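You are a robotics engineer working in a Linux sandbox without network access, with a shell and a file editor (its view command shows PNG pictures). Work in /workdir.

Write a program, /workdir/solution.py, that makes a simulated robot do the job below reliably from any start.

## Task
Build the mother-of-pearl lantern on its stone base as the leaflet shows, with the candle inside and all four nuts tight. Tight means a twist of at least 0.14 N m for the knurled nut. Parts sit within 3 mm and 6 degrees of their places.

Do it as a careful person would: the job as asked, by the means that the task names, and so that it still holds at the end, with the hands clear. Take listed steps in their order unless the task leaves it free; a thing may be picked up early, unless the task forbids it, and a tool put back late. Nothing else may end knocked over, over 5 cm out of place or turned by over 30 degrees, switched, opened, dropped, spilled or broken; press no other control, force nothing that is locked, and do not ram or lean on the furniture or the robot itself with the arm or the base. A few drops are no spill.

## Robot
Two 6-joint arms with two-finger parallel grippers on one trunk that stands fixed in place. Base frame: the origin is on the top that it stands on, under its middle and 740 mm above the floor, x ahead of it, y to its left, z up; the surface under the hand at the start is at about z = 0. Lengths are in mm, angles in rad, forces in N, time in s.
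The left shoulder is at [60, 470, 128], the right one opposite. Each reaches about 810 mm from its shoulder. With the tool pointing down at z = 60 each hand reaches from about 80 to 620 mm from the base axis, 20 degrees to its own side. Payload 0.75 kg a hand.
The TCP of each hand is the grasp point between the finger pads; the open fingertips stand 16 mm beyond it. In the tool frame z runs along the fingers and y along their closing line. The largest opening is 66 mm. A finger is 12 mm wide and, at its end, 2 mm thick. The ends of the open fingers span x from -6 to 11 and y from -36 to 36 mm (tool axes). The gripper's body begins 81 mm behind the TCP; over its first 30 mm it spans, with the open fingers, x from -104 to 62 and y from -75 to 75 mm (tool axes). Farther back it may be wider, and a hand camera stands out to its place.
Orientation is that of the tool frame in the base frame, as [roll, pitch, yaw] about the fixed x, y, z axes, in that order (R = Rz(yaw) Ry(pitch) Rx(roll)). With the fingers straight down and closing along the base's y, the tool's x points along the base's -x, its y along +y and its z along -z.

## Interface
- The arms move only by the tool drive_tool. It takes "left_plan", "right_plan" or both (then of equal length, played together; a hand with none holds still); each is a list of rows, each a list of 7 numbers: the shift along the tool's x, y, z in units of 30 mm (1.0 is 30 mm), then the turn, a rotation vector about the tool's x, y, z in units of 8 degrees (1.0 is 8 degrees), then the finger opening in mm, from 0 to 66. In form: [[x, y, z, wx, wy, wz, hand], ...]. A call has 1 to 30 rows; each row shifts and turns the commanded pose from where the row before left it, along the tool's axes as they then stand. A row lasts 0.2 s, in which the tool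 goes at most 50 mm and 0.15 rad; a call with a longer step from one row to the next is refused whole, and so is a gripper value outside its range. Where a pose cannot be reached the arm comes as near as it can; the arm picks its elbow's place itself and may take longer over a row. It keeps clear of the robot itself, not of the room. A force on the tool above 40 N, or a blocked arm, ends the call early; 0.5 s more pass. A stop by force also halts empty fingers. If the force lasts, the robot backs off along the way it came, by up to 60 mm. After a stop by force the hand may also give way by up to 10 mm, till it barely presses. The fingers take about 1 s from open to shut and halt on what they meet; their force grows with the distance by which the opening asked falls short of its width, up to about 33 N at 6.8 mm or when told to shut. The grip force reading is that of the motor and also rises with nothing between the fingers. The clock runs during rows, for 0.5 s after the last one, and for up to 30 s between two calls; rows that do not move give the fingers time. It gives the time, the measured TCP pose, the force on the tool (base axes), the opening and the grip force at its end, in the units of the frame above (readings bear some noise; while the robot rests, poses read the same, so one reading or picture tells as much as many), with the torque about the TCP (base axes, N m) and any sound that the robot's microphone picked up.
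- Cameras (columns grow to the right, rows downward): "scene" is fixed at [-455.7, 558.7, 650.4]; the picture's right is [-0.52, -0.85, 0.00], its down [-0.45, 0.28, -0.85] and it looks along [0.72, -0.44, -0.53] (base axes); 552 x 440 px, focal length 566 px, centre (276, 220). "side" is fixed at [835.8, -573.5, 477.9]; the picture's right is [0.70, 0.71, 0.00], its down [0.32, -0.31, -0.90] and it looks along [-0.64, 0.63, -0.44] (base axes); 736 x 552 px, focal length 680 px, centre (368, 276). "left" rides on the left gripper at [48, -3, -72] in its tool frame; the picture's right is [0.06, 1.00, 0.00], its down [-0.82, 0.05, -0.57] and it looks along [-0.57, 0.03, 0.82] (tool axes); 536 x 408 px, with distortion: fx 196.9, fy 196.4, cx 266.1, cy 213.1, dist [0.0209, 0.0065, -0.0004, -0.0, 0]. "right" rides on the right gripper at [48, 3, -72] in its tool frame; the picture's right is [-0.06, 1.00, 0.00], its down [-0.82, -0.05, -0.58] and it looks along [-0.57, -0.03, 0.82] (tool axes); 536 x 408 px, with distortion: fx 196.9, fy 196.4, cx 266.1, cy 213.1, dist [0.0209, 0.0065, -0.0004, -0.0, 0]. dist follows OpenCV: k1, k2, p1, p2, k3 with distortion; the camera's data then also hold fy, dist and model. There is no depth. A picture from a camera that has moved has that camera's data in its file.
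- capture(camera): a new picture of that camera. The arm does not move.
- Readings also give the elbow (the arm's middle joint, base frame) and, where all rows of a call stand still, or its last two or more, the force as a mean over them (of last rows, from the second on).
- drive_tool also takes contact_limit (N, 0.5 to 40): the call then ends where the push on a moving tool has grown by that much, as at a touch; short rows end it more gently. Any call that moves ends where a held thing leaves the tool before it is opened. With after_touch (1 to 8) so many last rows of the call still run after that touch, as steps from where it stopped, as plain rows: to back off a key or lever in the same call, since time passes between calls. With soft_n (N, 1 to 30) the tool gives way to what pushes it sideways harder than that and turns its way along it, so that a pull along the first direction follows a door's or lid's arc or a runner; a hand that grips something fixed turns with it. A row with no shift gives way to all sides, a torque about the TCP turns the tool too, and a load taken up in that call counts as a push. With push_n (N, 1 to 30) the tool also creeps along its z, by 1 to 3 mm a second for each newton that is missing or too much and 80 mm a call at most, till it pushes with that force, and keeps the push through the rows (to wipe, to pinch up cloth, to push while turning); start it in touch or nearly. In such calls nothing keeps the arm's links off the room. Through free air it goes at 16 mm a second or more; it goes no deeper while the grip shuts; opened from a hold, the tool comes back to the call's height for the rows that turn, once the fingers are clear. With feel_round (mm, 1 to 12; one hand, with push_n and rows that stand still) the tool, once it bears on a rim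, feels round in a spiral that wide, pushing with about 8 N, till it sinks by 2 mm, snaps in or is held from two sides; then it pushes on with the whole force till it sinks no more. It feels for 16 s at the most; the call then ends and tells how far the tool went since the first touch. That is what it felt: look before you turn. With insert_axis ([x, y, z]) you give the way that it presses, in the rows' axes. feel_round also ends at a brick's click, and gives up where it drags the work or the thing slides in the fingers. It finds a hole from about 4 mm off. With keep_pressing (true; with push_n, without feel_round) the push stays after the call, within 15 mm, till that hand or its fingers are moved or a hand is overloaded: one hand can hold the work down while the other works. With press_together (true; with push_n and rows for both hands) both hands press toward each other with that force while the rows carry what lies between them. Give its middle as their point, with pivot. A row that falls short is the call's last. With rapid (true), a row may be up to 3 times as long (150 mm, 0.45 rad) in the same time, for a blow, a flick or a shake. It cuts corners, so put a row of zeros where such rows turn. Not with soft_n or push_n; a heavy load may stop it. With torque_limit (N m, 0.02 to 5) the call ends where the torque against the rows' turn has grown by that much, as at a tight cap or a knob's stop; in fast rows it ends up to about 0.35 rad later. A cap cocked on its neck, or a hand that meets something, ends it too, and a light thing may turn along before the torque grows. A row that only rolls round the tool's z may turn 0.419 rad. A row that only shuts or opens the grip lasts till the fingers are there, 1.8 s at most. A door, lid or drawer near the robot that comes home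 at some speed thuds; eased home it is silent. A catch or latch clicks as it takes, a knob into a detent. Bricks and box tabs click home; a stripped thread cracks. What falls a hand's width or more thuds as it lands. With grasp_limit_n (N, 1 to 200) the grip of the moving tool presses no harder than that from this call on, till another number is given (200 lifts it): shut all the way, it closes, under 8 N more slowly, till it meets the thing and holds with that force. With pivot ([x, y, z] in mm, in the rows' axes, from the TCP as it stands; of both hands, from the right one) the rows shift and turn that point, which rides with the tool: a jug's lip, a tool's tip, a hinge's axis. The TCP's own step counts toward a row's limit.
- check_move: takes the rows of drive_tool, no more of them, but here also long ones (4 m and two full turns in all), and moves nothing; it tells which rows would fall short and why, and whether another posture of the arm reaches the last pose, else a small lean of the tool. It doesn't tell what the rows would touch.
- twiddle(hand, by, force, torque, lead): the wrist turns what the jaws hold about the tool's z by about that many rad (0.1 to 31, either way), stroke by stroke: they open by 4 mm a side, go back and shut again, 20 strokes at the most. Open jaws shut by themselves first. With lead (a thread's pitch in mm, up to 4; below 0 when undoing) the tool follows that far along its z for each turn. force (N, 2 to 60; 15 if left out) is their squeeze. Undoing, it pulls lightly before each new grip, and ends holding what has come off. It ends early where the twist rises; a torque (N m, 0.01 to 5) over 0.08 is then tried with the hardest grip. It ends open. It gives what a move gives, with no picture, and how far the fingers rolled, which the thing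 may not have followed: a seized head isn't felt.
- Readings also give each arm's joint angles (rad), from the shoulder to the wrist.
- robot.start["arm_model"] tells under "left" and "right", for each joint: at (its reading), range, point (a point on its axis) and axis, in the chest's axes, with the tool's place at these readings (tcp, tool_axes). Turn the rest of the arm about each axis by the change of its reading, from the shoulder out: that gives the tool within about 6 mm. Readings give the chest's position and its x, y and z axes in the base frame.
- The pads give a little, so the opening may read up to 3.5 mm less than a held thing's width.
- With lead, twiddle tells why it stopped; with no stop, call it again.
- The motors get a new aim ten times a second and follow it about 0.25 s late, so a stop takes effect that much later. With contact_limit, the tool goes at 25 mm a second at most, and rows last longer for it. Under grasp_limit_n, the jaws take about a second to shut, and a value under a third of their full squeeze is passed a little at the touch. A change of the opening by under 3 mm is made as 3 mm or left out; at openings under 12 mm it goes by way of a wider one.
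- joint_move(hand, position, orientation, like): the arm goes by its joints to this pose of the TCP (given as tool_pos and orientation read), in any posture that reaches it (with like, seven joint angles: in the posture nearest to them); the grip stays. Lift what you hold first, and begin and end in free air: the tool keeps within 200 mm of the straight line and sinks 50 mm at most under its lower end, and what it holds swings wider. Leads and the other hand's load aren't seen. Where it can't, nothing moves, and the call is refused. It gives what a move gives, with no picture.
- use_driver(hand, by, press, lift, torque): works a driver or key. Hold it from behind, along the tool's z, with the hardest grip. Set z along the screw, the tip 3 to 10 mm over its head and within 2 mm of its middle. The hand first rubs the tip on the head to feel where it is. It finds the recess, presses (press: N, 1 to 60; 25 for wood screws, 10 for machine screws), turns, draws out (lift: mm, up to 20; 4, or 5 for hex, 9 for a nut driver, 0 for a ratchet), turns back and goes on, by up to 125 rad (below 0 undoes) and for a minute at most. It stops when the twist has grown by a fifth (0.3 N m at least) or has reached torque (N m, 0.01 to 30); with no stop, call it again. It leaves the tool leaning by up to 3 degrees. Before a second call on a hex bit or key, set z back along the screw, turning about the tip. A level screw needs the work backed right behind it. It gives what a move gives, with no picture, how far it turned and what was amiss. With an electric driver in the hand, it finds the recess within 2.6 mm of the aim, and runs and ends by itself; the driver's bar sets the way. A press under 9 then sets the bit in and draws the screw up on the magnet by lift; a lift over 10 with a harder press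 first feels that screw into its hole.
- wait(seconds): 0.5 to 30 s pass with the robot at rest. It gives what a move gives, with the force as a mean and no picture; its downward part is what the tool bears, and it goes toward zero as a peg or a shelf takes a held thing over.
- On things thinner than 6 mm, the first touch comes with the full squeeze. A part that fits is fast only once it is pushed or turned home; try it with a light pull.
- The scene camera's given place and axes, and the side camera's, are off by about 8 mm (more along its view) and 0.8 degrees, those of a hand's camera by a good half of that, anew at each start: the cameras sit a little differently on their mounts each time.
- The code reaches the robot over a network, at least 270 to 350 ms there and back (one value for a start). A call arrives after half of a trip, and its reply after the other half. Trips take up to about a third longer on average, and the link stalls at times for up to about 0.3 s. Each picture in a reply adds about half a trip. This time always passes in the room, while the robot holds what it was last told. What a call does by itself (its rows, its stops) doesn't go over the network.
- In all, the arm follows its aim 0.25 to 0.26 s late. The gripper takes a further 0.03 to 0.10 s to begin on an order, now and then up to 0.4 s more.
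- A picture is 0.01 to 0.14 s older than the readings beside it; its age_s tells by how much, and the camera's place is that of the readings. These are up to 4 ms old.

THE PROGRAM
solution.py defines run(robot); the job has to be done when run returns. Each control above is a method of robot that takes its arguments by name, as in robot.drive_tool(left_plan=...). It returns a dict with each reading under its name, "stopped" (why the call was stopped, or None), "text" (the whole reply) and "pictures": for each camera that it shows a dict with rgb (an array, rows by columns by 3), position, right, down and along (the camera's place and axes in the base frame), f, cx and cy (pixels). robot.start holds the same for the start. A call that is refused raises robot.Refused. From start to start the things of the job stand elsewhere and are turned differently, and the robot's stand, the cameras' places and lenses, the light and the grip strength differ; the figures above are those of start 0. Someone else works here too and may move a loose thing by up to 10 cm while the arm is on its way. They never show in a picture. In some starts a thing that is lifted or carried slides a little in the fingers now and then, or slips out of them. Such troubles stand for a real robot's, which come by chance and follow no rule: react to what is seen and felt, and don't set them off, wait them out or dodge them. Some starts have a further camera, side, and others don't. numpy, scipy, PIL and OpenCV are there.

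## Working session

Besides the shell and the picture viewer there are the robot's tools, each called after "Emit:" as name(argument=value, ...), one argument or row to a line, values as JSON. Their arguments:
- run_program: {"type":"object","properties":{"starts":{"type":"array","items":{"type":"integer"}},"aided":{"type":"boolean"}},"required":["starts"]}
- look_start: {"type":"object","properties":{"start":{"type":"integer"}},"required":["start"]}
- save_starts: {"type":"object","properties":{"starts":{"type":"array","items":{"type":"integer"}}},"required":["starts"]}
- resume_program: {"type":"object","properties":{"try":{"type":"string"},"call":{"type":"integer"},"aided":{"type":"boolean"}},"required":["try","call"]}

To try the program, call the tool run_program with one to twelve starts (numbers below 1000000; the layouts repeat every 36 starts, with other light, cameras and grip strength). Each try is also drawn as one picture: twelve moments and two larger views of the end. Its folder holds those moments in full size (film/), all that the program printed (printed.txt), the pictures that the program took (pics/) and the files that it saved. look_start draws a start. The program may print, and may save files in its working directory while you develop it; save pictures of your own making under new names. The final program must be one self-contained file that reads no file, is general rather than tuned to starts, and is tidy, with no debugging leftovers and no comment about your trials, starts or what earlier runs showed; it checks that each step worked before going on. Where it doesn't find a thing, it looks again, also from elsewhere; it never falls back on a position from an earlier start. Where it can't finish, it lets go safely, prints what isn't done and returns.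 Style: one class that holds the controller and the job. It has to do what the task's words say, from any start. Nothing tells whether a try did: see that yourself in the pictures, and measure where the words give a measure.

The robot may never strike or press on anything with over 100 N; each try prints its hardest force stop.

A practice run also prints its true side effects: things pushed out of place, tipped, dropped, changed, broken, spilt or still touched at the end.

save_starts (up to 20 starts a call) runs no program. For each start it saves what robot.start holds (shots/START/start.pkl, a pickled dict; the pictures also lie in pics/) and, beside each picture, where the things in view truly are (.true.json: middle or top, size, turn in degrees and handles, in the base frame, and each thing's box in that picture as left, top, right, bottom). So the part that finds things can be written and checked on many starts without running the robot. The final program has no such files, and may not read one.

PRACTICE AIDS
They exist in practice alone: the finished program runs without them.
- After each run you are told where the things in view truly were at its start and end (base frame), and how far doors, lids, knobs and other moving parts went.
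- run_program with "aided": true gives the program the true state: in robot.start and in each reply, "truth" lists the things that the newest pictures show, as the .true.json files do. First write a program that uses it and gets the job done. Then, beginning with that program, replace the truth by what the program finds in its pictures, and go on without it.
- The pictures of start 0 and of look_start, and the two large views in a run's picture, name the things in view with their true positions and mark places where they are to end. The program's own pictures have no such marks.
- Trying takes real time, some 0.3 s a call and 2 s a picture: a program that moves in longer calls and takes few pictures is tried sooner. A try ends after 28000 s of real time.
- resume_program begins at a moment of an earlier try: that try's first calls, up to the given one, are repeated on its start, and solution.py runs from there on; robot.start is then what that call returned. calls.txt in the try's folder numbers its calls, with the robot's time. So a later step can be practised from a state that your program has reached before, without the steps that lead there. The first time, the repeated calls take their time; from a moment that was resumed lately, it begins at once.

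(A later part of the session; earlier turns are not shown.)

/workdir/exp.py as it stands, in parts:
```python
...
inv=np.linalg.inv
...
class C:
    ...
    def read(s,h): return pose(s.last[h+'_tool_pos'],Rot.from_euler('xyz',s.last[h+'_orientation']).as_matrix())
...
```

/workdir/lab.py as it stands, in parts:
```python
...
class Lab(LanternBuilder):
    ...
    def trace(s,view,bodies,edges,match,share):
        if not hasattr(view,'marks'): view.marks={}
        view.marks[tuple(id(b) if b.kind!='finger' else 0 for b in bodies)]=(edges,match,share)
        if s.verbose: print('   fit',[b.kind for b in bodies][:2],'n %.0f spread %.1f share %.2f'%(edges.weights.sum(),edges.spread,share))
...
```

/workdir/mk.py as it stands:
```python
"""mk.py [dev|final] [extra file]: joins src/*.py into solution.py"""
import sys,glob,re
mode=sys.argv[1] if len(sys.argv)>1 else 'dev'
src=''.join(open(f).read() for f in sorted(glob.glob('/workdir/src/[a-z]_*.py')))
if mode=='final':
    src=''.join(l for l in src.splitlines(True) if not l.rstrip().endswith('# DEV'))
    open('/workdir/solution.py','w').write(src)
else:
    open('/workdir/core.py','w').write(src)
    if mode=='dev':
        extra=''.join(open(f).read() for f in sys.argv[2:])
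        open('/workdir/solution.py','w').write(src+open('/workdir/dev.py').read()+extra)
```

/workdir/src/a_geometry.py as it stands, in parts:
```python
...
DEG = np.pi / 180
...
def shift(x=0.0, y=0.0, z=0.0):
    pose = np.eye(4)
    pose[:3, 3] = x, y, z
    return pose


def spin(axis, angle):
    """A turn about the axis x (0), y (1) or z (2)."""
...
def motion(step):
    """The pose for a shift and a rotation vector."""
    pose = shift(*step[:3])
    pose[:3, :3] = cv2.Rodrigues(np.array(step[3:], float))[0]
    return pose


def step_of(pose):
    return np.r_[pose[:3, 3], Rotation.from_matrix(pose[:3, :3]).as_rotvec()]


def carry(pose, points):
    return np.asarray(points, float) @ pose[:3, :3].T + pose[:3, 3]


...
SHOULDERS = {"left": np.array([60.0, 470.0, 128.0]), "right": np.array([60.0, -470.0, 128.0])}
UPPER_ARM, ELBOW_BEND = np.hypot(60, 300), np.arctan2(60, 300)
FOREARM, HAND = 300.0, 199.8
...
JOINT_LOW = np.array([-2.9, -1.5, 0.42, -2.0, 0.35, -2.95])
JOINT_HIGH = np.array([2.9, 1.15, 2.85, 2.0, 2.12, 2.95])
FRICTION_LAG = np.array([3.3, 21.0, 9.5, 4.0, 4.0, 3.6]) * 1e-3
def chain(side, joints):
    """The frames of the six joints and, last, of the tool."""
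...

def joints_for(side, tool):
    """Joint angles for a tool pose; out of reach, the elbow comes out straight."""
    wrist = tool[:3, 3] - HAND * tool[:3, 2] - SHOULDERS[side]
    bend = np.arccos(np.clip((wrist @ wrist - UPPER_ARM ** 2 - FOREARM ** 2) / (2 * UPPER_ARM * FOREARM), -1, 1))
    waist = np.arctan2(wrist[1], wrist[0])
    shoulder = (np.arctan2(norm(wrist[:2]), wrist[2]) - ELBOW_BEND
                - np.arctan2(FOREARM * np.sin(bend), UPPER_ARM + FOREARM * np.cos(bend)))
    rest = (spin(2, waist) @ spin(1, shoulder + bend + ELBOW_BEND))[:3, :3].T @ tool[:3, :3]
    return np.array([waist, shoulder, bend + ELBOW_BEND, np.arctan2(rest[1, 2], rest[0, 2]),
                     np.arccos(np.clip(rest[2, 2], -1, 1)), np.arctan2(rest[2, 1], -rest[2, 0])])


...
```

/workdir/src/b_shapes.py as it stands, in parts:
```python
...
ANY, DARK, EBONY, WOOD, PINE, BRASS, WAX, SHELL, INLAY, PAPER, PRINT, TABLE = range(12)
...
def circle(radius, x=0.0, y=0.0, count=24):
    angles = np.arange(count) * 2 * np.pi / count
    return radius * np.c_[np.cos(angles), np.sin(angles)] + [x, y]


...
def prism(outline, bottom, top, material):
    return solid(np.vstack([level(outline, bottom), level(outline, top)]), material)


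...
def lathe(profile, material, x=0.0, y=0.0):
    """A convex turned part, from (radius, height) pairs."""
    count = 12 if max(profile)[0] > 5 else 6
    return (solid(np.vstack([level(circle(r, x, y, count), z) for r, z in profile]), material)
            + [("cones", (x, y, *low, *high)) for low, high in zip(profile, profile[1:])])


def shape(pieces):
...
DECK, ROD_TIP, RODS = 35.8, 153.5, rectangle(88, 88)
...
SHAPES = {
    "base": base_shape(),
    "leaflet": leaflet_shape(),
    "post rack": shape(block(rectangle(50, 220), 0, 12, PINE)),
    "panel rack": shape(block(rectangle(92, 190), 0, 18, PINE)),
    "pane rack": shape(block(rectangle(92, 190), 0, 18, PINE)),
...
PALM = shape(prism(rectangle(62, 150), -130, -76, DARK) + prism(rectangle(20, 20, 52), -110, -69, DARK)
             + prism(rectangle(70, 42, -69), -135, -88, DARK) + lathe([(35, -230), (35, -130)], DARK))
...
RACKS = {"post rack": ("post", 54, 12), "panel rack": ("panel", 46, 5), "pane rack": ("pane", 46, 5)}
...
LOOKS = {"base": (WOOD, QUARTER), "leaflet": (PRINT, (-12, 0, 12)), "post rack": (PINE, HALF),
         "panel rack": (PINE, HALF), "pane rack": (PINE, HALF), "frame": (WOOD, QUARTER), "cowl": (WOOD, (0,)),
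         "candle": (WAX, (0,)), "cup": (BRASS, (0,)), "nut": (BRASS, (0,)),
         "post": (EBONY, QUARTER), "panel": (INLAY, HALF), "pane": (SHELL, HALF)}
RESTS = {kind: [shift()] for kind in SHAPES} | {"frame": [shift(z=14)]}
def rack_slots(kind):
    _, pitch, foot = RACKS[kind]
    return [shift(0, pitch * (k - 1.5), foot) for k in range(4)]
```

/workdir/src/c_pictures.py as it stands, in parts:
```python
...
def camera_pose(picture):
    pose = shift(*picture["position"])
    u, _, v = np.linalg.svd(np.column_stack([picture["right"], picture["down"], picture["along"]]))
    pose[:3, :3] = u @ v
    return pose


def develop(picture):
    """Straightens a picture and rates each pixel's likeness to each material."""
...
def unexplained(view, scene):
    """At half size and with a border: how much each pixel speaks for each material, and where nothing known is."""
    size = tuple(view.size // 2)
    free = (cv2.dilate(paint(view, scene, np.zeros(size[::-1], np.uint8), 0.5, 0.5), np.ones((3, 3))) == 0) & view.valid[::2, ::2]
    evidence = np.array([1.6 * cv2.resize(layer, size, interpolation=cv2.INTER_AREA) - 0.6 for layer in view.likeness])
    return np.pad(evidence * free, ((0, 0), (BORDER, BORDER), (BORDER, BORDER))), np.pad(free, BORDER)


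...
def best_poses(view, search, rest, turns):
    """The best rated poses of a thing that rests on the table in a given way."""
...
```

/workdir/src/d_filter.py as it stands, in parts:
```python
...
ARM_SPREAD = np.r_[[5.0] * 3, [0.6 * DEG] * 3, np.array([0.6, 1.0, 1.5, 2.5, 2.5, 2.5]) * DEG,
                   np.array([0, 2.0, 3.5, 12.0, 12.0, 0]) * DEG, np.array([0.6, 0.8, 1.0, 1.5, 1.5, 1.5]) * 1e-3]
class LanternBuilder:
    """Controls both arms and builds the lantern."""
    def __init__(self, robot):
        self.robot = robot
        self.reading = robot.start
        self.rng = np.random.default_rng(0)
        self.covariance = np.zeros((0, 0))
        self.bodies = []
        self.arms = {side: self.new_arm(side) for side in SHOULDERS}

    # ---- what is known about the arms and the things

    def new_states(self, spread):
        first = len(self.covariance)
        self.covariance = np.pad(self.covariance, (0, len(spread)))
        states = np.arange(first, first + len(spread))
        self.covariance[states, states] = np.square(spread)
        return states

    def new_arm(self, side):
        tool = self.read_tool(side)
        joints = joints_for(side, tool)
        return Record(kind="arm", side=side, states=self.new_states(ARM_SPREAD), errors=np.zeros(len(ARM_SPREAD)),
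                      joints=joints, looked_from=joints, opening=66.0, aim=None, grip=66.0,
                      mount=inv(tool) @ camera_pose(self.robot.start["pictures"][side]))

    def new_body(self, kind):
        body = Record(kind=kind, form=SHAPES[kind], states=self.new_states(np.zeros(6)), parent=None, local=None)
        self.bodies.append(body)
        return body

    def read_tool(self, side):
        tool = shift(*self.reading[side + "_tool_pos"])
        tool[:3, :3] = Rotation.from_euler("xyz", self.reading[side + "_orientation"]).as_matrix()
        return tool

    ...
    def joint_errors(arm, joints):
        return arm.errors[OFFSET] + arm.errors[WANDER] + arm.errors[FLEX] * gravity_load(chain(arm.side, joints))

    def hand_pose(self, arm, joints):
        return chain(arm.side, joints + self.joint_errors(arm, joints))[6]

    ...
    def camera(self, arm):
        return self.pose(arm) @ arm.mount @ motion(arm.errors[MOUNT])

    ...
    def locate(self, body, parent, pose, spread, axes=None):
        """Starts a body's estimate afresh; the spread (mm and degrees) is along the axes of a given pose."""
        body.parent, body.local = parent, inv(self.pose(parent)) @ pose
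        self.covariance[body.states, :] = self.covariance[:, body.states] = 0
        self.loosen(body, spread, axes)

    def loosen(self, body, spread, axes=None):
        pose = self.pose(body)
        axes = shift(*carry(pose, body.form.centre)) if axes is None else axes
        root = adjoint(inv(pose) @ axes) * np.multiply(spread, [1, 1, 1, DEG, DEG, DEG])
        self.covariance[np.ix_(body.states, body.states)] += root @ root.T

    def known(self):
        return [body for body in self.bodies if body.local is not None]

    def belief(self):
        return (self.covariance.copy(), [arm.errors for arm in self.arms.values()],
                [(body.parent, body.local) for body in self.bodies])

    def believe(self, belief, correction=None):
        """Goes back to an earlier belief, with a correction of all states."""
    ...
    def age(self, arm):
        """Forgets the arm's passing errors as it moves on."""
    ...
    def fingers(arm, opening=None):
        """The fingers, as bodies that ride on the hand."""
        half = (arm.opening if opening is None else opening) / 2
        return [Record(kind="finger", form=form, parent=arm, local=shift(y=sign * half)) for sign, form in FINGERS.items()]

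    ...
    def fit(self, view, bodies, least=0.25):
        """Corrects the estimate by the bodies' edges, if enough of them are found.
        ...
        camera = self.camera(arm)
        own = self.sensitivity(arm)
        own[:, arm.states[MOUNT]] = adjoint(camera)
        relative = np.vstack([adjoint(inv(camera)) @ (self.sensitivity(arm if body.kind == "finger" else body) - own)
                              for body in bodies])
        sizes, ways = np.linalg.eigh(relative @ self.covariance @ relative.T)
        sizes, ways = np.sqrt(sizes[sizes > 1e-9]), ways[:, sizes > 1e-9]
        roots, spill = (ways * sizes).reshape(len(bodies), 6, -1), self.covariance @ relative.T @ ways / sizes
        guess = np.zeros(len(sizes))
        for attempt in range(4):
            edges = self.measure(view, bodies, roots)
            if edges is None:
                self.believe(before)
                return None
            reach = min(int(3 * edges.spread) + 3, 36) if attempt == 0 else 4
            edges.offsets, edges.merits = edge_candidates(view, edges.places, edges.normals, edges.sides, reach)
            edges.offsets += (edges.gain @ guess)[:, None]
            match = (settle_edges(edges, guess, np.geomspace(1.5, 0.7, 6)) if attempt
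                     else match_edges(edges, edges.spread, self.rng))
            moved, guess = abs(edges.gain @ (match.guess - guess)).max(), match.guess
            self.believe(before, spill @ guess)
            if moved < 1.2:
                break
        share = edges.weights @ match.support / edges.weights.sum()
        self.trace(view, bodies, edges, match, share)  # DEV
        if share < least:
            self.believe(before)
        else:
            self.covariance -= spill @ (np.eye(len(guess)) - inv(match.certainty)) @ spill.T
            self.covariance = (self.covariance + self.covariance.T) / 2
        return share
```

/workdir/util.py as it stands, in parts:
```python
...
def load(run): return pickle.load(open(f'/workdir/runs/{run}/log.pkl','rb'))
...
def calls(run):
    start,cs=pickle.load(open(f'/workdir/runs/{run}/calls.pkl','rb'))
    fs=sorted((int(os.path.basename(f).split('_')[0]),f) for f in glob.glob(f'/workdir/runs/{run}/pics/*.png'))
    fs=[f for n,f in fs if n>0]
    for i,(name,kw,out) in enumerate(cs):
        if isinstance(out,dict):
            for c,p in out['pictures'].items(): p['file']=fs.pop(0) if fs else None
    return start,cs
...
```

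```bash
cd /workdir; python - <<'EOF'
from util import *
s,cs=calls('009_start7')
for name,kw,r in cs[:3]:
    print(name,{k:(v if not isinstance(v,list) or len(v)<8 else len(v)) for k,v in kw.items()}); print(list(r.keys())); print(r['text'][:900]); print()
import glob,pickle
for run in ('005_start0','006_start0','007_start0','008_start0'):
    try: s,cs=calls(run)
    except Exception as e: print(run,e); continue
    print(run,len(cs),set((n,r['stopped']) if isinstance(r,dict) else (n,r) for n,kw,r in cs))
EOF
sed -n 1,60p exp.py
```

```text
joint_move {'hand': 'right', 'position': [np.float64(266.56748762579195), np.float64(-81.50305914207217), np.float64(280.0)], 'orientation': [np.float64(-3.141592653589793), np.float64(0.0), np.float64(-2.0594885173533086)]}
['stopped', 'text', 'time_s', 'left_tool_pos', 'left_orientation', 'left_ft_force', 'left_torque', 'left_opening', 'left_finger_force', 'left_joint angles', 'left_elbow', 'right_tool_pos', 'right_orientation', 'right_ft_force', 'right_torque', 'right_opening', 'right_finger_force', 'right_joint angles', 'right_elbow', 'chest position', 'chest axes', 'pictures']
time_s: 1.5
left_tool_pos: [342.1, 90.7, 222.3]
left_orientation: [3.128, -0.012, 3.14]
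left_ft_force: [-7.1, 9.2, -5.9]
left_torque: [-0.23, -0.07, -0.03]
left_opening: 65.9
left_finger_force: 0.1
left_joint angles: [0.93, 0.435, 0.0, 0.979, 0.002, 1.747, 0.927]
left_elbow: [168.1, 324.8, 375.0]
right_tool_pos: [267.8, -82.8, 274.7]
right_orientation: [3.139, -0.014, -2.071]
right_ft_force: [-8.8, -16.1, -11.0]
right_torque: [0.22, -0.2, 0.01]
right_opening: 65.9
right_finger_force: 0.0
right_joint angles: [1.077, 0.332, 0.0, 0.963, 0.002, 1.862, 0.007]
right_elbow: [132.9, -335.0, 392.0]
chest position: [-0.0, -0.1, 128.1]
chest axes: [[1.0, 0.0, 0.0], [0.0, 1.0, 0.0], [0.0, 0.0, 1.0]]

capture {'camera': 'right'}
['stopped', 'text', 'taken', 'pictures']
taken

drive_tool {'right_plan': 20}
['stopped', 'text', 'time_s', 'left_tool_pos', 'left_orientation', 'left_ft_force', 'left_torque', 'left_opening', 'left_finger_force', 'left_joint angles', 'left_elbow', 'right_tool_pos', 'right_orientation', 'right_ft_force', 'right_torque', 'right_opening', 'right_finger_force', 'right_joint angles', 'right_elbow', "right joints allow a turn about the tool's z of", 'chest position', 'chest axes', 'pictures']
time_s: 7.0
left_tool_pos: [341.9, 90.5, 222.8]
left_orientation: [3.128, -0.011, 3.138]
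left_ft_force: [-4.1, 4.7, -2.9]
left_torque: [-0.15, -0.06, 0.0]
left_opening: 65.9
left_finger_force: 0.1
left_joint angles: [0.93, 0.435, 0.0, 0.977, 0.002, 1.747, 0.927]
left_elbow: [168.1, 324.8, 375.0]
right_tool_pos: [131.4, -71.7, 245.4]
right_orientation: [-3.124, -0.037, -2.185]
right_ft_force: [3.4, 18.4, 7.5]
right_torque: [-0.26, 0.18, 0.03]
right_opening: 65.9
right_finger_force: 0.0
right_joint angles: [1.395, 0.188, 0.0, 1.271, 0.0, 1.723, 0.436]
right_elbow: [79.8, -357.2, 411.9]
right joints allow a turn about the tool's z of: [2.618, -3.491]
chest position: [-0.0, -0.1, 128.1]
chest axes: [[1.0, 0.0, 0.0], [0.0, 1.0, 0.0], [0.0, 0.0, 1.0]]

005_start0 [Errno 2] No such file or directory: '/workdir/runs/005_start0/calls.pkl'
006_start0 [Errno 2] No such file or directory: '/workdir/runs/006_start0/calls.pkl'
007_start0 [Errno 2] No such file or directory: '/workdir/runs/007_start0/calls.pkl'
008_start0 [Errno 2] No such file or directory: '/workdir/runs/008_start0/calls.pkl'
import numpy as np, pickle
from scipy.spatial.transform import Rotation as Rot
inv=np.linalg.inv
def pose(p=(0,0,0),R=None):
    T=np.eye(4); T[:3,3]=p
    if R is not None: T[:3,:3]=R
    return T
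def Rz(a): c,s=np.cos(a),np.sin(a); return np.array([[c,-s,0],[s,c,0],[0,0,1]])
def Ry(a): c,s=np.cos(a),np.sin(a); return np.array([[c,0,s],[0,1,0],[-s,0,c]])
SH={'left':np.array([60,470,128.]),'right':np.array([60,-470,128.])}
U,B,F,H=np.hypot(60,300),np.arctan2(60,300),300,199.8
def fk(h,q):
    R2=Rz(q[0])@Ry(q[1]);R3=R2@Ry(q[2]);R6=R3@Rz(q[3])@Ry(q[4])@Rz(q[5])
    return pose(SH[h]+R2@[60,0,300]+R3[:,2]*F+R6[:,2]*H,R6)
def ik(h,T):
    w=T[:3,3]-H*T[:3,2]-SH[h]; g=np.arccos((w@w-U*U-F*F)/(2*U*F)); q0=np.arctan2(w[1],w[0])
    q1=np.arctan2(np.hypot(w[0],w[1]),w[2])-np.arctan2(F*np.sin(g),U+F*np.cos(g))-B
    M=(Rz(q0)@Ry(q1+g+B)).T@T[:3,:3]
    return np.array([q0,q1,g+B,np.arctan2(M[1,2],M[0,2]),np.arccos(M[2,2]),np.arctan2(M[2,1],-M[2,0])])
def ori(az,t): return Rz(np.radians(az))@Ry(np.pi-np.radians(t))
def rv(R): return Rot.from_matrix(R).as_rotvec()
class C:
    def __init__(s,r):
        s.r=r;s.last=r.start; s.aim={h:s.read(h) for h in SH}; s.lag={h:np.array([[3,12,9,5,5,5],[3,18,9,5,5,5]])*1e-3 for h in SH}; s.log=[]
    def read(s,h): return pose(s.last[h+'_tool_pos'],Rot.from_euler('xyz',s.last[h+'_orientation']).as_matrix())
    def go(s,h,T,n,tag,hold=0,lead=0):
        q0=ik(h,s.read(h)); q1=ik(h,T); d=np.where(abs(q1-q0)>0.0007,np.sign(q1-q0),0)
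        o=np.where(d>0,s.lag[h][0],s.lag[h][1])*d; rows=[]; o0=ik(h,s.aim[h])-q0
        cm=[q0+o0+(o-o0)*0.85]*lead+[q0+(q1-q0)*np.sin(np.pi/2*(i+1)/n)+o for i in range(n)]
        cm+=[cm[-1]]*hold
        for q in cm:
            A=fk(h,q); rel=inv(s.aim[h])@A; s.aim[h]=A; rows.append([*(rel[:3,3]/30),*(rv(rel[:3,:3])/np.radians(8)),66])
        s.last=s.r.drive_tool(**{h+'_plan':rows}); Tm=s.read(h); qm=ik(h,Tm)
        for j in range(6):
            if d[j]: k=int(d[j]<0); s.lag[h][k,j]+=0.7*(d[j]*(cm[-1][j]-qm[j])-s.lag[h][k,j])
        f=lambda v,n=0:' '.join('%4.*f'%(n,x) for x in v)
        e=(Tm-T)@[0,0,60,1]
        print(tag,f(e[:3],1),'| dq',f(np.clip((q1-q0)*1e3,-99,99)),'| e',f((qm-q1)*1e3),'| lag',f((cm[-1]-qm)*1e3))
        s.log.append(dict(tag=tag,h=h,q0=q0,q1=q1,qm=qm,cm=cm[-1],e=e[:3],r={k:v for k,v in s.last.items()}))
def run(robot):
    c=C(robot); rng=np.random.default_rng(1)
    c.go('right',pose([250,-330,240],ori(30,0)),16,'park')
    h='left'
    for k,(n,hold,lead) in enumerate([(1,0,0),(3,0,1),(3,2,1),(6,0,1)]*2):
        p=np.array([300,60,205.])+rng.uniform(-20,20,3); R=ori(-90,10 if k<4 else 0)
        c.go(h,pose(p+[0,0,25],R),26 if k==0 else 6,'far%d'%k)
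        c.go(h,pose(p,R),4,'dwn%d'%k)
        for i in range(4): c.go(h,pose(p,R),n,'fix%d'%k,hold,lead)
        for i in range(2): p=p-[0,0,5]; c.go(h,pose(p,R),n,'stp%d'%k,hold,lead)
    pickle.dump(c.log,open('log.pkl','wb'))
```

```bash
cd /workdir; python - <<'EOF'
s=open('src/a_geometry.py').read()
s=s.replace('''def joints_for(side, tool):
    """Joint angles for a tool pose; out of reach, the elbow comes out straight."""''','''def joints_for(side, tool, least_bend=0.0):
    """Joint angles for a tool pose; out of reach, the elbow comes out with its least bend."""''')
s=s.replace("(2 * UPPER_ARM * FOREARM), -1, 1))\n","(2 * UPPER_ARM * FOREARM), -1, np.cos(least_bend)))\n")
s=s.replace("    bend = np.arccos(np.clip((wrist @ wrist - UPPER_ARM ** 2 - FOREARM ** 2) / (2 * UPPER_ARM * FOREARM), -1, np.cos(least_bend)))\n",
"    cosine = (wrist @ wrist - UPPER_ARM ** 2 - FOREARM ** 2) / (2 * UPPER_ARM * FOREARM)\n    bend = np.arccos(np.clip(cosine, -1, np.cos(least_bend)))\n")
s+='''

def sag(side, joints):
    """How far the joints come to rest from their command, friction aside."""
    frames = chain(side, joints)
    outward = frames[1][:3, 0]
    reach, lean = (frames[2][:3, 3] - SHOULDERS[side]) @ outward, frames[6][:3, 2] @ outward
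    return np.array([0, 6 + 0.09 * reach + 5 * lean, 8, 0, 6 * lean, 0]) * 1e-3


def raised(side, joints, rise):
    """Joint angles that lift the tool, drawing it in where the reach ends."""
    lifted = joints_for(side, shift(z=rise) @ chain(side, joints)[6], JOINT_LOW[2] - ELBOW_BEND)
    return np.clip(lifted, JOINT_LOW, JOINT_HIGH) if rise else joints


def stride_between(side, first, second):
    """The length of a move in mm; a turn counts as the way of a point 220 mm from its axis."""
    step = step_of(inv(chain(side, first)[6]) @ chain(side, second)[6])
    return max(norm(step[:3]), 220 * norm(step[3:]), 150 * abs(second - first).max())


def outward_pose(side, reach, azimuth, height, tilt, roll):
    """A tool pose about a shoulder; the angles (degrees) count toward the other arm."""
    mirror = 1 if side == "right" else -1
    return (shift(*SHOULDERS[side][:2]) @ spin(2, mirror * azimuth * DEG) @ shift(reach, 0, height)
            @ spin(1, np.pi - tilt * DEG) @ spin(2, mirror * roll * DEG))


SURVEY = [(440, 62, 280, 0, 0), (250, 100, 270, -10, 45), (330, 50, 270, -10, 0), (330, 50, 270, -10, -45),
          (450, 30, 270, 15, 0), (400, 0, 270, 0, 45), (330, 0, 270, -10, 45), (180, -30, 270, -10, 0)]
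PARKED = (220, -10, 280, -5, 0)
'''
open('src/a_geometry.py','w').write(s)

s=open('src/b_shapes.py').read()
s+='''

FIXTURES = shape(lathe([(50, 0), (50, 75)], DARK) + lathe([(30, 75), (30, 600)], DARK)
                 + [piece for x, y, _ in SHOULDERS.values()
                    for piece in lathe([(105, 0), (105, 25)], DARK, x, y) + lathe([(75, 25), (75, 130)], DARK, x, y)])


def pack(scene):
    """The solids of (shape, pose) pairs, laid out for quick distances."""
    pieces = [Record(planes=piece.planes @ inv(pose), corners=carry(pose, piece.corners), rim=carry(pose, piece.rim))
              for form, pose in scene for piece in form.solids]
    planes, corners = [piece.planes for piece in pieces], [piece.corners for piece in pieces]
    return Record(pieces=pieces, planes=np.vstack(planes), corners=np.vstack(corners),
                  first_planes=np.cumsum([0, *map(len, planes)])[:-1], first_corners=np.cumsum([0, *map(len, corners)])[:-1])


def clearance(mover, pose, world, enough):
    """The gap between a pack in a pose and another pack, or a value of at least `enough`."""
    def heights(planes, place, points):
        planes = planes @ place
        return planes[:, :3] @ points.T + planes[:, 3:]

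    def parted(first, place, second):
        lowest = np.minimum.reduceat(heights(first.planes, place, second.corners), second.first_corners, 1)
        return np.maximum.reduceat(lowest, first.first_planes, 0)

    back = inv(pose)
    bounds = np.maximum(parted(mover, back, world), parted(world, pose, mover).T)
    for index in np.argsort(bounds, axis=None):
        i, j = divmod(index, bounds.shape[1])
        if bounds[i, j] >= enough or enough < -2:
            break
        own, other = mover.pieces[i], world.pieces[j]
        near = min(heights(own.planes, back, other.rim).max(0).min(), heights(other.planes, pose, own.rim).max(0).min())
        enough = min(enough, max(near, bounds[i, j]))
    return enough


# ---------------------------------------------------------------- the parts and their places

def grasps(point, width, tilts, gap=7.0, ahead=2.0, beyond=0.0):
    """Ways to hold a part across its y: a place on the pads (ahead of and beyond the TCP) comes to a point of it."""
    return [Record(tool=shift(*point) @ spin(1, np.pi - tilt * DEG) @ shift(-ahead, 0, -beyond), width=width,
                   opening=min(width + 2 * gap, 66.0), cost=cost) for tilt, cost in tilts.items()]


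def turns_about_z(count):
    return [spin(2, k * 2 * np.pi / count) for k in range(count)]


POST_FOOT, POST_TOP = 31.0, 135.0
LEANING = {0: 0.3, 12: 0.0, 24: 0.4, 36: 1.5, -12: 1.0}

# In the leaflet's order. Seats are in the base's frame; gates are the heights above a seat at which the part has to
# find an opening; the guide is the kind of part that forms that opening; a part may slide its last mm (drop) by itself.
PARTS = {
    "cup": Record(grasps=grasps((0, 0, 25), 46, {0: 0, -5: 0.2, 5: 0.2}), likes=turns_about_z(24),
                  seats=[shift(z=31)], gates=[4.8], guide=None, drop=0),
    "candle": Record(grasps=grasps((0, 0, 38), 36, {0: 0, -7: 0.2, 7: 0.1}), likes=turns_about_z(24),
                     seats=[shift(z=34)], gates=[17], guide="cup", drop=0),
    "post": Record(grasps=grasps((0, 0, 91), 22, LEANING), likes=turns_about_z(4),
                   seats=[shift(x, y, POST_FOOT) for x, y in RODS], gates=[ROD_TIP - POST_FOOT, 4.8], guide=None, drop=0),
    "panel": Record(grasps=grasps((0, 0, 42), 4, {0: 0, -6: 0.1, 12: 0.3, 24: 0.6, 36: 1.5}, 8), likes=turns_about_z(2),
                    seats=[turn @ shift(0, 44, DECK) for turn in turns_about_z(4)], gates=[POST_TOP - DECK], guide="post", drop=16),
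    "pane": Record(grasps=grasps((0, 0, 54), 4, LEANING, 8), likes=turns_about_z(2),
                   seats=[turn @ shift(0, 44, DECK + 40) for turn in turns_about_z(4)], gates=[POST_TOP - DECK - 40],
                   guide="post", drop=0),
    "frame": Record(grasps=grasps((0, 42.6, 2.5), 35, {0: 0, 12: 0.3, 24: 1.0}, 7, 3, 15), likes=turns_about_z(4),
                    seats=[shift(z=POST_TOP)], gates=[ROD_TIP - POST_TOP], guide=None, drop=0),
    "nut": Record(grasps=grasps((0, 0, 20), 21.6, {0: 0, 4: 1.5, 15: 1.0}, ahead=0), likes=turns_about_z(24),
                  seats=[shift(x, y, POST_TOP + 10) for x, y in RODS], gates=[ROD_TIP - POST_TOP - 10], guide=None, drop=0),
    "cowl": Record(grasps=grasps((0, 0, 34), 18.4, {0: 0, 12: 0.2, 24: 1.0}, 7, 1, 14), likes=turns_about_z(24),
                   seats=[shift(z=POST_TOP)], gates=[10], guide="frame", drop=0),
}
'''
open('src/b_shapes.py','w').write(s)

s=open('src/d_filter.py').read()
s=s.replace('''        self.arms = {side: self.new_arm(side) for side in SHOULDERS}
''','''        self.arms = {side: self.new_arm(side) for side in SHOULDERS}
        for kind in LOOKS:
            for _ in PARTS[kind].seats if kind in PARTS else [None]:
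                self.new_body(kind)
        self.base = self.all("base")[0]
        for kind, (held, _, _) in RACKS.items():
            for part, slot in zip(self.all(held), rack_slots(kind)):
                part.parent, part.local = self.all(kind)[0], slot
                self.covariance[part.states, part.states] = np.square([0.5, 0.5, 0.1, 0.5 * DEG, 0.3 * DEG, 0.5 * DEG])
''')
s=s.replace('''        return Record(kind="arm", side=side, states=self.new_states(ARM_SPREAD), errors=np.zeros(len(ARM_SPREAD)),
                      joints=joints, looked_from=joints, opening=66.0, aim=None, grip=66.0,
''','''        return Record(name=side, kind="arm", side=side, states=self.new_states(ARM_SPREAD), errors=np.zeros(len(ARM_SPREAD)),
                      joints=joints, looked_from=joints, opening=66.0, grip=66.0, held=None, parked=False,
                      aim=None, way=np.zeros(6), bias=np.zeros(6),
''')
s=s.replace('''        body = Record(kind=kind, form=SHAPES[kind], states=self.new_states(np.zeros(6)), parent=None, local=None)
        self.bodies.append(body)
        return body
''','''        self.bodies.append(Record(name=f"{kind} {len(self.all(kind)) + 1}", kind=kind, form=SHAPES[kind], parent=None, local=None,
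                                  states=self.new_states(np.zeros(6)), share=None, seat=None, last=None))
''')
s=s.replace('''        return [body for body in self.bodies if body.local is not None]
''','''        return [body for body in self.bodies
                if body.local is not None and (body.parent is None or getattr(body.parent, "local", 0) is not None)]
''')
s=s.replace('''        guess = np.zeros(len(sizes))
''','''        guess = np.zeros(len(sizes))
        for body in bodies:
            body.share = None
''')
s=s.replace('''        self.trace(view, bodies, edges, match, share)  # DEV
''','''        for index, body in enumerate(bodies):
            weights = edges.weights * (edges.owner == index)
            body.share = weights @ match.support / weights.sum() if weights.sum() > 3 else None
        self.trace(view, bodies, edges, match, share)  # DEV
''')
open('src/d_filter.py','w').write(s)
EOF
cat > src/e_seeing.py <<'EOF'

    def all(self, kind):
        return [body for body in self.bodies if body.kind == kind]

    def group(self, body):
        """A body with all that stands in it."""
        return [body] + [child for child in self.bodies if child.parent is body]

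    def stand(self, body, pose, spread, turn):
        """Notes a thing as standing on the table."""
        is_round = len(LOOKS[body.kind][1]) == 1 and abs(pose[2, 2]) > 0.99
        self.locate(body, None, pose, [spread, spread, 0, 0, 0, 0 if is_round else turn])

    def lose(self, body):
        body.last, body.parent, body.local, body.seat = self.pose(body), None, None, None

    def revisit(self, view):
        """Puts the estimate of an arm back to where it took a picture."""
        view.arm.joints, view.arm.opening = view.joints, view.opening
        self.age(view.arm)

    def look(self, arm):
        """Takes a picture with a hand and corrects the estimate by all that is known in it."""
        picture = self.robot.capture(camera=arm.side)["pictures"][arm.side]
        view = develop(picture)
        view.arm, view.opening = arm, arm.opening
        view.joints = joints_for(arm.side, camera_pose(picture) @ inv(arm.mount))
        self.revisit(view)
        self.fit(view, self.fingers(arm))
        if arm.held:
            self.fit_held(view, arm.held)
        for body in self.known():
            if body.parent is None:
                self.loosen(body, [0.1, 0.1, 0, 0, 0, 0.03])
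                self.fit(view, self.group(body))
        self.keep(view)  # DEV
        return view

    def fit_held(self, view, part):
        """Follows a part that may have slid between the fingers."""
        before, fits = self.belief(), []
        for slide, swing in ((1.0, 1.5), (5, 8)):
            self.believe(before)
            self.loosen(part, [slide, 0.1, slide, 0.2, swing, 0.2], self.pose(part.parent))
            fits.append((self.fit(view, [part]) or 0, self.belief()))
        part.share, best = fits[1] if fits[1][0] > fits[0][0] + 0.05 else fits[0]
        self.believe(best)

    def sightings(self, view, body):
        """The poses on the table in which a thing best explains what is left of a picture."""
        members = [(body.form, shift())] + [(child.form, child.local) for child in self.group(body)[1:]]
        search = Record(members=members, telling=LOOKS[body.kind][0], to_camera=inv(self.camera(view.arm)),
                        corners=np.vstack([carry(slot, form.corners) for form, slot in members]))
        search.evidence, search.free = unexplained(view, self.scene(view, self.known() + self.fingers(view.arm)))
        found = []
        for rest in RESTS[body.kind]:
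            turns = np.array(LOOKS[body.kind][1] if abs(rest[2, 2]) > 0.99 else range(0, 360, 30)) * DEG
            if body.last is not None and body.kind not in PARTS:
                turns = step_of(body.last)[5] + np.arange(-40, 41, 20) * DEG
            found += best_poses(view, search, rest, turns)
        return found

    def discover(self, views, body):
        """Tries to find a thing anywhere in some pictures, and to confirm it by its edges in all of them."""
        found, now = [], [(arm, arm.joints, arm.opening) for arm in self.arms.values()]
        for view in views:
            self.revisit(view)
            found += [(worth, pose, view) for worth, pose in self.sightings(view, body)]
            if sum(worth > 0.7 for worth, _, _ in found) > 1:
                break
        before = self.belief()
        for worth, pose, first in sorted(found, key=lambda sighting: -sighting[0])[:5]:
            if worth < 0.25:
                break
            self.stand(body, pose, 6, 4)
            shares = []
            for view in [first] + [view for view in views if view is not first]:
                self.revisit(view)
                shares.append(self.fit(view, self.group(body)))
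            self.note("discover", body.name, pose[:3, 3].round(), "worth %.2f" % worth, [round(float(s), 2) for s in shares if s])  # DEV
            if (shares[0] or 0) > 0.3 and np.median([share for share in shares if share is not None]) > 0.3:
                break
            self.believe(before)
        for arm, joints, opening in now:
            arm.joints, arm.opening = joints, opening
        return body.local is not None

    def survey(self):
        """Looks over the whole table with both hands and finds what is not known."""
        views = []
        for arm in self.arms.values():
            self.call_on(arm)
            for place in SURVEY:
                self.travel(arm, outward_pose(arm.side, *place), 66)
                views.append(self.look(arm))
        for body in self.bodies:
            if body.local is None:
                self.discover(views, body)
EOF
cat > src/f_motion.py <<'EOF'

    # ---- moving

    def order(self, name, arm, **arguments):
        """One call of the robot for an arm; gives why it was stopped, if it was."""
        self.reading = getattr(self.robot, name)(**arguments)
        arm.joints = joints_for(arm.side, self.read_tool(arm.side))
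        arm.opening = self.reading[arm.side + "_opening"]
        return self.reading["stopped"]

    def take_over(self, arm, joints):
        """Sets the arm's command outright, so that it is known from here on."""
        arm.aim = joints - sag(arm.side, joints)
        tool = chain(arm.side, arm.aim)[6]
        self.order("joint_move", arm, hand=arm.side, position=tool[:3, 3].tolist(),
                   orientation=Rotation.from_matrix(tool[:3, :3]).as_euler("xyz").tolist(),
                   like=np.insert(arm.aim, 2, 0).tolist())
        arm.way = np.zeros(6)

    def follow(self, arm, path, opening=None, learn=True):
        """Drives through joint readings, one a row, with the command led by what sag and friction take."""
        arm.grip = arm.grip if opening is None else float(opening)
        rows, last, start = [], arm.joints, arm.joints
        for joints in path:
            moved = abs(joints - last) > 1e-3
            arm.way, last = np.where(moved, np.sign(joints - last), arm.way), np.where(moved, joints, last)
            aim = joints - sag(arm.side, joints) + FRICTION_LAG * arm.way + arm.bias
            aim[2] = max(aim[2], ELBOW_BEND + 0.12)
            poses = [chain(arm.side, between)[6]
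                     for between in np.linspace(arm.aim, aim, int(stride_between(arm.side, arm.aim, aim) / 31) + 2)]
            rows += [[*(step_of(inv(a) @ b) / ([30] * 3 + [8 * DEG] * 3)).tolist(), arm.grip] for a, b in zip(poses, poses[1:])]
            arm.aim = aim
        for first in range(0, len(rows), 30):
            stopped = self.order("drive_tool", arm, **{arm.side + "_plan": rows[first:first + 30]})
            if stopped:
                self.take_over(arm, arm.joints)
                raise RuntimeError(f"the {arm.side} arm was stopped: {stopped}")
        self.tally(arm, start, path, learn)  # DEV
        if learn:
            arm.bias = np.clip(arm.bias + 0.3 * (path[-1] - arm.joints) * (abs(path[-1] - start) > 3e-3), -0.015, 0.015)

    def set_grip(self, arm, opening):
        arm.grip = float(opening)
        self.order("drive_tool", arm, **{arm.side + "_plan": [[0.0] * 6 + [arm.grip]] * 2})

    def joints_to(self, arm, tool):
        """The joint readings at which the hand truly has a pose."""
        joints = joints_for(arm.side, tool)
        return joints - self.joint_errors(arm, joints - self.joint_errors(arm, joints))

    def glide(self, arm, tool, stride=10, learn=True):
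        """Moves the hand straight to a pose, slowing down toward its end."""
        start = self.pose(arm)
        step = step_of(inv(start) @ tool)
        count = int(1.5 * max(norm(step[:3]), 220 * norm(step[3:])) / stride) + 2
        shares = np.sin(np.arange(1, count + 1) / count * np.pi / 2)
        self.follow(arm, [self.joints_to(arm, start @ motion(share * step)) for share in shares], learn=learn)

    def obstacles(self, but=None):
        return pack([(FIXTURES, shift())] + [(body.form, self.pose(body)) for body in self.known() if body is not but])

    def hand(self, arm, opening, part=None):
        return pack([(PALM, shift())] + [(body.form, body.local) for body in self.fingers(arm, opening) + [part] if body])

    def travel(self, arm, tool, opening=None):
        """Moves the hand to a pose by the lowest way that keeps clear of all things."""
        world, goal = self.obstacles(arm.held), self.joints_to(arm, tool)
        hand = self.hand(arm, max(arm.opening, opening or 0), arm.held)

        def room(joints):
            pose = self.hand_pose(arm, joints)
            return clearance(hand, pose, world, min(25, carry(pose, hand.corners)[:, 2].min()))

        ends, best = (room(arm.joints), room(goal)), None
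        for rises in sorted(itertools.product((0, 40, 90, 150, 220), repeat=2), key=sum):
            corners = [arm.joints, raised(arm.side, arm.joints, rises[0]), raised(arm.side, goal, rises[1]), goal]
            path = np.vstack([arm.joints] + [np.linspace(a, b, int(stride_between(arm.side, a, b) / 7) + 2)[1:]
                                             for a, b in zip(corners, corners[1:]) if a is not b])
            gone = 7 * np.arange(len(path))
            needs = np.minimum(20, np.minimum(ends[0] + 0.15 * gone, ends[1] + 0.15 * gone[::-1]) - 2)
            rooms, lack = np.zeros(len(path)), 0
            for index in np.argsort(np.arange(len(path)) % 4, kind="stable"):
                rooms[index] = room(path[index])
                lack = max(lack, (needs[index] - rooms[index]) / max(needs[index], 3))
                if best and lack >= best.lack:
                    break
            else:
                best = Record(path=path, rooms=rooms, lack=lack)
            if best.lack <= 0:
                break
        if best.lack > 0.7:
            raise RuntimeError(f"the {arm.side} hand has no free way")
        rows, index = [], 0
        while index < len(best.path) - 1:
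            index += int(np.clip(min(best.rooms[index:index + 5].min() / 6, 1 + index, (len(best.path) - index) / 2), 1, 4))
            rows.append(best.path[index])
        self.follow(arm, rows, opening)

    def park(self, arm):
        if not arm.parked:
            self.travel(arm, outward_pose(arm.side, *PARKED))
            arm.parked = True

    def call_on(self, arm):
        """Clears the table for an arm."""
        for other in self.arms.values():
            if other is not arm:
                self.park(other)
        arm.parked = False
EOF
cat > src/g_planning.py <<'EOF'

    # ---- planning

    def station(self, part, pose, world, rise, seat=None):
        """A pose of a part where a hand may take it or leave it, coming from `rise` above."""
        return Record(part=part, pose=pose, world=world, rise=rise, seat=seat, holds={})

    def seat_pose(self, kind, seat):
        """Where a part is to end, in line with the parts that guide it."""
        local, rules = PARTS[kind].seats[seat], PARTS[kind]
        slips = [guide.local[:2, 3] - PARTS[guide.kind].seats[guide.seat][:2, 3] for guide in self.all(rules.guide)
                 if guide.seat is not None and norm(guide.local[:2, 3] - local[:2, 3]) < 50]
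        return self.pose(self.base) @ shift(*np.mean(slips or [(0, 0)], 0)) @ local

    def best_hold(self, arm, grasp, station):
        """The cheapest way for a grasp to serve a station, among the part's equal turns, or None."""
        rules, options = PARTS[station.part.kind], []
        for like in rules.likes:
            tool = station.pose @ like @ grasp.tool
            if tool[2, 2] < -0.45:
                joints = np.array([self.joints_to(arm, shift(z=z) @ tool) for z in (0, station.rise)])
                spare = np.minimum(joints - JOINT_LOW, JOINT_HIGH - joints).min(0)
                if spare.min() > 0:
                    strain = np.maximum(1 - spare / [0.2, 0.2, 0.3, 0.3, 0.2, 0.3], 0) ** 2 @ [1, 1, 2, 1, 1, 1]
                    options.append((strain + 0.3 * joints[0, 3] ** 2 + 0.12 * joints[0, 5] ** 2, like, tool))
        best, seated = None, station.seat is not None
        hand = self.hand(arm, grasp.width + 10 if seated else grasp.opening) if options else None
        for cost, like, tool in sorted(options, key=lambda option: option[0]):
            if best and cost >= best.cost:
                break
            low = carry(tool, hand.corners)[:, 2].min()
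            for drop in range(0, 1 + rules.drop * seated, 2):
                room = 8
                for z in np.arange(drop, station.rise + 12, 12):
                    room = clearance(hand, shift(z=z) @ tool, station.world, room) if room > 1 else room
                total = cost + (8 - room) ** 2 / 16 + drop / 4
                if room > 1 and low > 0.5 and (not best or total < best.cost):
                    best = Record(arm=arm, grasp=grasp, station=station, like=like, drop=drop, cost=total)
        return best

    def moves(self, source, target):
        """All ways in which one hand can take a part from one station to another, with their costs."""
        for arm, (index, grasp) in itertools.product(self.arms.values(), enumerate(PARTS[source.part.kind].grasps)):
            if target.seat is not None and target.part.kind == "nut" and grasp.tool[2, 2] > -0.99:
                continue
            holds = []
            for station in (source, target):
                if (arm.side, index) not in station.holds:
                    station.holds[arm.side, index] = self.best_hold(arm, grasp, station)
                holds.append(station.holds[arm.side, index])
                if not holds[-1]:
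                    break
            else:
                yield Record(take=holds[0], leave=holds[1], cost=6 + grasp.cost + holds[0].cost + holds[1].cost)

    def free_spots(self, part, world):
        """Places on the bare table that both hands reach, the handiest first."""
        probe = pack([(shape(prism(circle(4, count=4), 1, 60, ANY)), shift())])
        size = norm(part.form.corners[:, :2], axis=1).max()
        spots = np.mgrid[60:470:20, -260:261:20].reshape(2, -1).T
        far = np.max([norm(spots - shoulder[:2], axis=1) for shoulder in SHOULDERS.values()], 0)
        spots, far = spots[far < 650], far[far < 650]
        rooms = np.array([clearance(probe, shift(*spot), world, size + 60) for spot in spots]) - size
        merits = np.where(rooms > 8, rooms - np.maximum(far - 520, 0) / 2, -np.inf)
        while np.isfinite(merits.max()):
            spot = spots[merits.argmax()]
            merits[norm(spots - spot, axis=1) < 35] = -np.inf
            yield spot

    def open_seats(self, part, world):
        rules, taken = PARTS[part.kind], [other.seat for other in self.all(part.kind)]
        return [self.station(part, self.seat_pose(part.kind, seat), world, rules.gates[0] + 12, seat)
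                for seat in range(len(rules.seats)) if seat not in taken]

    def plan(self, parts):
        """The first move of the cheapest way to bring one of some parts to a seat, by way of the table if need be."""
        sources = [self.station(part, self.pose(part), self.obstacles(part), 40) for part in parts]
        targets, stops, best = self.open_seats(parts[0], self.obstacles()), [], None

        def cheapest(source, ends):
            return min((move for end in ends for move in self.moves(source, end)), key=lambda move: move.cost, default=None)

        def better(first, rest):
            return Record(move=first, cost=first.cost + rest) if first and (not best or first.cost + rest < best.cost) else best

        for source in sources:
            best = better(cheapest(source, targets), 0)
        for count, spot in enumerate(() if best and best.cost < 13 else self.free_spots(parts[0], targets[0].world)):
            if count > (4 if best else 25):
                break
            for turn in turns_about_z(12)[:max(12 // len(PARTS[parts[0].kind].likes), 1)]:
                stop = self.station(parts[0], shift(*spot) @ turn, targets[0].world, 40)
                onward = cheapest(stop, targets)
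                for source in sources if onward else ():
                    best = better(cheapest(source, [stop]), onward.cost)
        if not best:
            raise RuntimeError(f"no hand can bring a {parts[0].kind} to its place")
        return best.move
EOF
cat > src/h_handling.py <<'EOF'

    # ---- handling

    def take(self, hold):
        """Grips a part and lifts it clear."""
        arm, part, grasp = hold.arm, hold.station.part, hold.grasp

        def tool(rise=0.0):
            return shift(z=rise) @ self.pose(part) @ hold.like @ grasp.tool

        self.call_on(arm)
        self.travel(arm, tool(hold.station.rise), grasp.opening)
        view = self.look(arm)
        if (part.share or 0) < 0.3:
            raise RuntimeError(f"the {part.kind} is not where it was")
        for attempt in range(3):
            self.glide(arm, tool())
            self.look(arm)
            miss = step_of(inv(tool()) @ self.pose(arm))
            self.note("take miss", miss[:3].round(1), (miss[3:] / DEG).round(1), "share %.2f" % (part.share or 0))  # DEV
            if (abs(miss[:3]) < [1.5, 1.0, 1.8]).all():
                break
        held = inv(self.pose(arm)) @ self.pose(part) @ hold.like
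        self.set_grip(arm, 0)
        self.note("gripped %.1f of %.1f" % (arm.opening, grasp.width), self.reading[arm.side + "_finger_force"])  # DEV
        slid = step_of(held @ grasp.tool) * [1, 0, 1, 0, 1, 0]
        arm.held = part
        self.locate(part, arm, self.pose(arm) @ motion(slid) @ inv(grasp.tool), [1, 0.4, 1, 0.7, 1.5, 0.7], self.pose(arm))
        self.glide(arm, shift(z=hold.station.rise) @ self.pose(arm), 6)
        self.look(arm)
        self.note("held", self.show(part.local @ grasp.tool), "share %.2f" % (part.share or 0))  # DEV

    def leave(self, hold):
        """Lowers the held part through its gates to its place and lets go of it."""
        arm, station = hold.arm, hold.station
        part, rules, seated = arm.held, PARTS[arm.held.kind], station.seat is not None

        def goal():
            return (self.seat_pose(part.kind, station.seat) if seated else station.pose) @ hold.like

        def tool(height):
            return shift(z=height) @ goal() @ inv(part.local)

        def miss():
            return step_of(inv(goal()) @ self.pose(part))

        def sink(height, **options):
            self.glide(arm, tool(height), **options)
            self.look(arm)
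            self.note("  to %.1f:" % height, self.show(inv(goal()) @ self.pose(part)), "share %.2f" % (part.share or 0))  # DEV

        self.travel(arm, tool(station.rise))
        self.look(arm)
        for gate in rules.gates if seated else [0]:
            for attempt in range(6):
                for _ in range(3):
                    sink(gate + 4)
                    if norm(miss()[:2]) < 0.8:
                        break
                sink(max(gate - 8, -3), stride=3, learn=False)
                if miss()[2] < max(gate - 3, 1.5):
                    break
            else:
                raise RuntimeError(f"the {part.kind} does not go in")
        if miss()[2] > hold.drop + 1.5:
            sink(hold.drop or -2, learn=False)
        pose = self.pose(part)
        self.set_grip(arm, hold.grasp.width + 10)
        arm.held, part.seat = None, station.seat
        if seated:
            self.locate(part, self.base, goal(), [0.7, 0.7, 1.5, 0.5, 0.5, 1])
        else:
            self.stand(part, goal(), 1.5, 1.5)
        self.glide(arm, shift(z=station.rise) @ self.pose(arm))
        self.look(arm)
        self.note("left", self.show(inv(goal()) @ self.pose(part)), "share %.2f" % (part.share or 0))  # DEV

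    # ---- the job

    def start(self):
        for arm in self.arms.values():
            self.take_over(arm, raised(arm.side, arm.joints, max(280 - self.pose(arm)[2, 3], 5)))
        self.survey()

    def build(self):
        for kind in PARTS:
            while loose := [part for part in self.all(kind) if part.seat is None]:
                self.checkpoint(kind)  # DEV
                move = self.plan(loose)
                self.describe(move)  # DEV
                self.take(move.take)
                self.leave(move.leave)


def run(robot):
    builder = LanternBuilder(robot)
    builder.start()
    builder.build()
EOF
cat > dev.py <<'EOF'


# ---- development only ----
import pickle as _pickle, time as _time, os as _os, traceback as _tb
np.set_printoptions(suppress=True, linewidth=200, precision=2)
class _Recorder:
    def __init__(self, robot):
        self._r = robot; self.Refused = robot.Refused; self.start = robot.start; self.calls = []; self.n0 = 0
    def __getattr__(self, name):
        def call(**kw):
            try:
                out = getattr(self._r, name)(**kw)
            except self.Refused as e:
                self.calls.append((name, kw, 'REFUSED ' + str(e))); raise
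            slim = dict(out); slim['pictures'] = {c: {k: v for k, v in p.items() if k != 'rgb'} for c, p in out.get('pictures', {}).items()}
            self.calls.append((name, kw, slim))
            return out
        return call
_moves = []
def _n(s): return s.robot.n0 + len(s.robot.calls)
def _note(s, *a): print('%4d' % _n(s), *a, flush=True)
def _trace(s, view, bodies, edges, match, share):
    if not hasattr(view, 'marks'): view.marks = {}
    view.marks[getattr(bodies[0], 'name', 'f')] = (edges.places, match.support, share)
def _keep(s, view):
    im = cv2.resize(np.clip(view.rgb[:, :, ::-1], 0, 255).astype(np.uint8), None, fx=2, fy=2, interpolation=cv2.INTER_CUBIC)
    for places, support, share in getattr(view, 'marks', {}).values():
        for (u, v), g in zip(places, support):
            col = (255, 0, 255) if share < 0.25 else (0, 255, 0) if g > 0.3 else (0, 200, 255) if g > 0.1 else (0, 0, 255)
            cv2.circle(im, (int(((u + .5) * 2 - .5) * 16), int(((v + .5) * 2 - .5) * 16)), 18, col, -1, cv2.LINE_AA, 4)
    cv2.imwrite('o%04d.jpg' % _n(s), im, [cv2.IMWRITE_JPEG_QUALITY, 80])
def _tally(s, arm, start, path, learn):
    _moves.append(dict(n=_n(s), side=arm.side, start=start, path=np.array(path), end=arm.joints, aim=arm.aim, way=arm.way, bias=arm.bias, learn=learn, held=arm.held and arm.held.kind))
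def _show(s, T):
    d = step_of(T); return '(%.1f %.1f %.1f | %.1f %.1f %.1f)' % (*d[:3], *(d[3:] / DEG))
def _describe(s, m):
    f = lambda h: '%s seat %s q %s cost %.1f drop %d' % (h.station.pose[:3, 3].round(), h.station.seat, s.joints_to(h.arm, h.station.pose @ h.like @ h.grasp.tool).round(2), h.cost, h.drop)
    s.note('MOVE', m.take.station.part.name, m.take.arm.side, 'tilt %.0f' % np.degrees(np.arctan2(m.take.grasp.tool[0, 2], -m.take.grasp.tool[2, 2])), f(m.take), '->', f(m.leave), 'cpu %.0f' % _time.process_time())
def _checkpoint(s, kind):
    d = {k: v for k, v in s.__dict__.items() if k != 'robot'}
    _pickle.dump(d, open('ck%04d.pkl' % _n(s), 'wb'))
for _k, _v in dict(note=_note, trace=_trace, keep=_keep, tally=_tally, show=_show, describe=_describe, checkpoint=_checkpoint).items(): setattr(LanternBuilder, _k, _v)
def _resume(robot, path):
    s = LanternBuilder.__new__(LanternBuilder); s.__dict__.update(_pickle.load(open(path, 'rb'))); s.robot = robot
    robot.n0 = int(path[-8:-4])
    for b in s.bodies: b.form = SHAPES[b.kind]
    return s
_run = run
def main(robot): _run(robot)
def run(robot):
    rec = _Recorder(robot)
    try:
        main(rec)
    except Exception:
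        print(_tb.format_exc())
    finally:
        _pickle.dump((robot.start, rec.calls), open('calls.pkl', 'wb')); _pickle.dump(_moves, open('moves.pkl', 'wb'))
        print('calls', len(rec.calls), 'cpu %.0f' % _time.process_time())
EOF
python mk.py dev; python -c "import solution"
```

```text
(no output)
```

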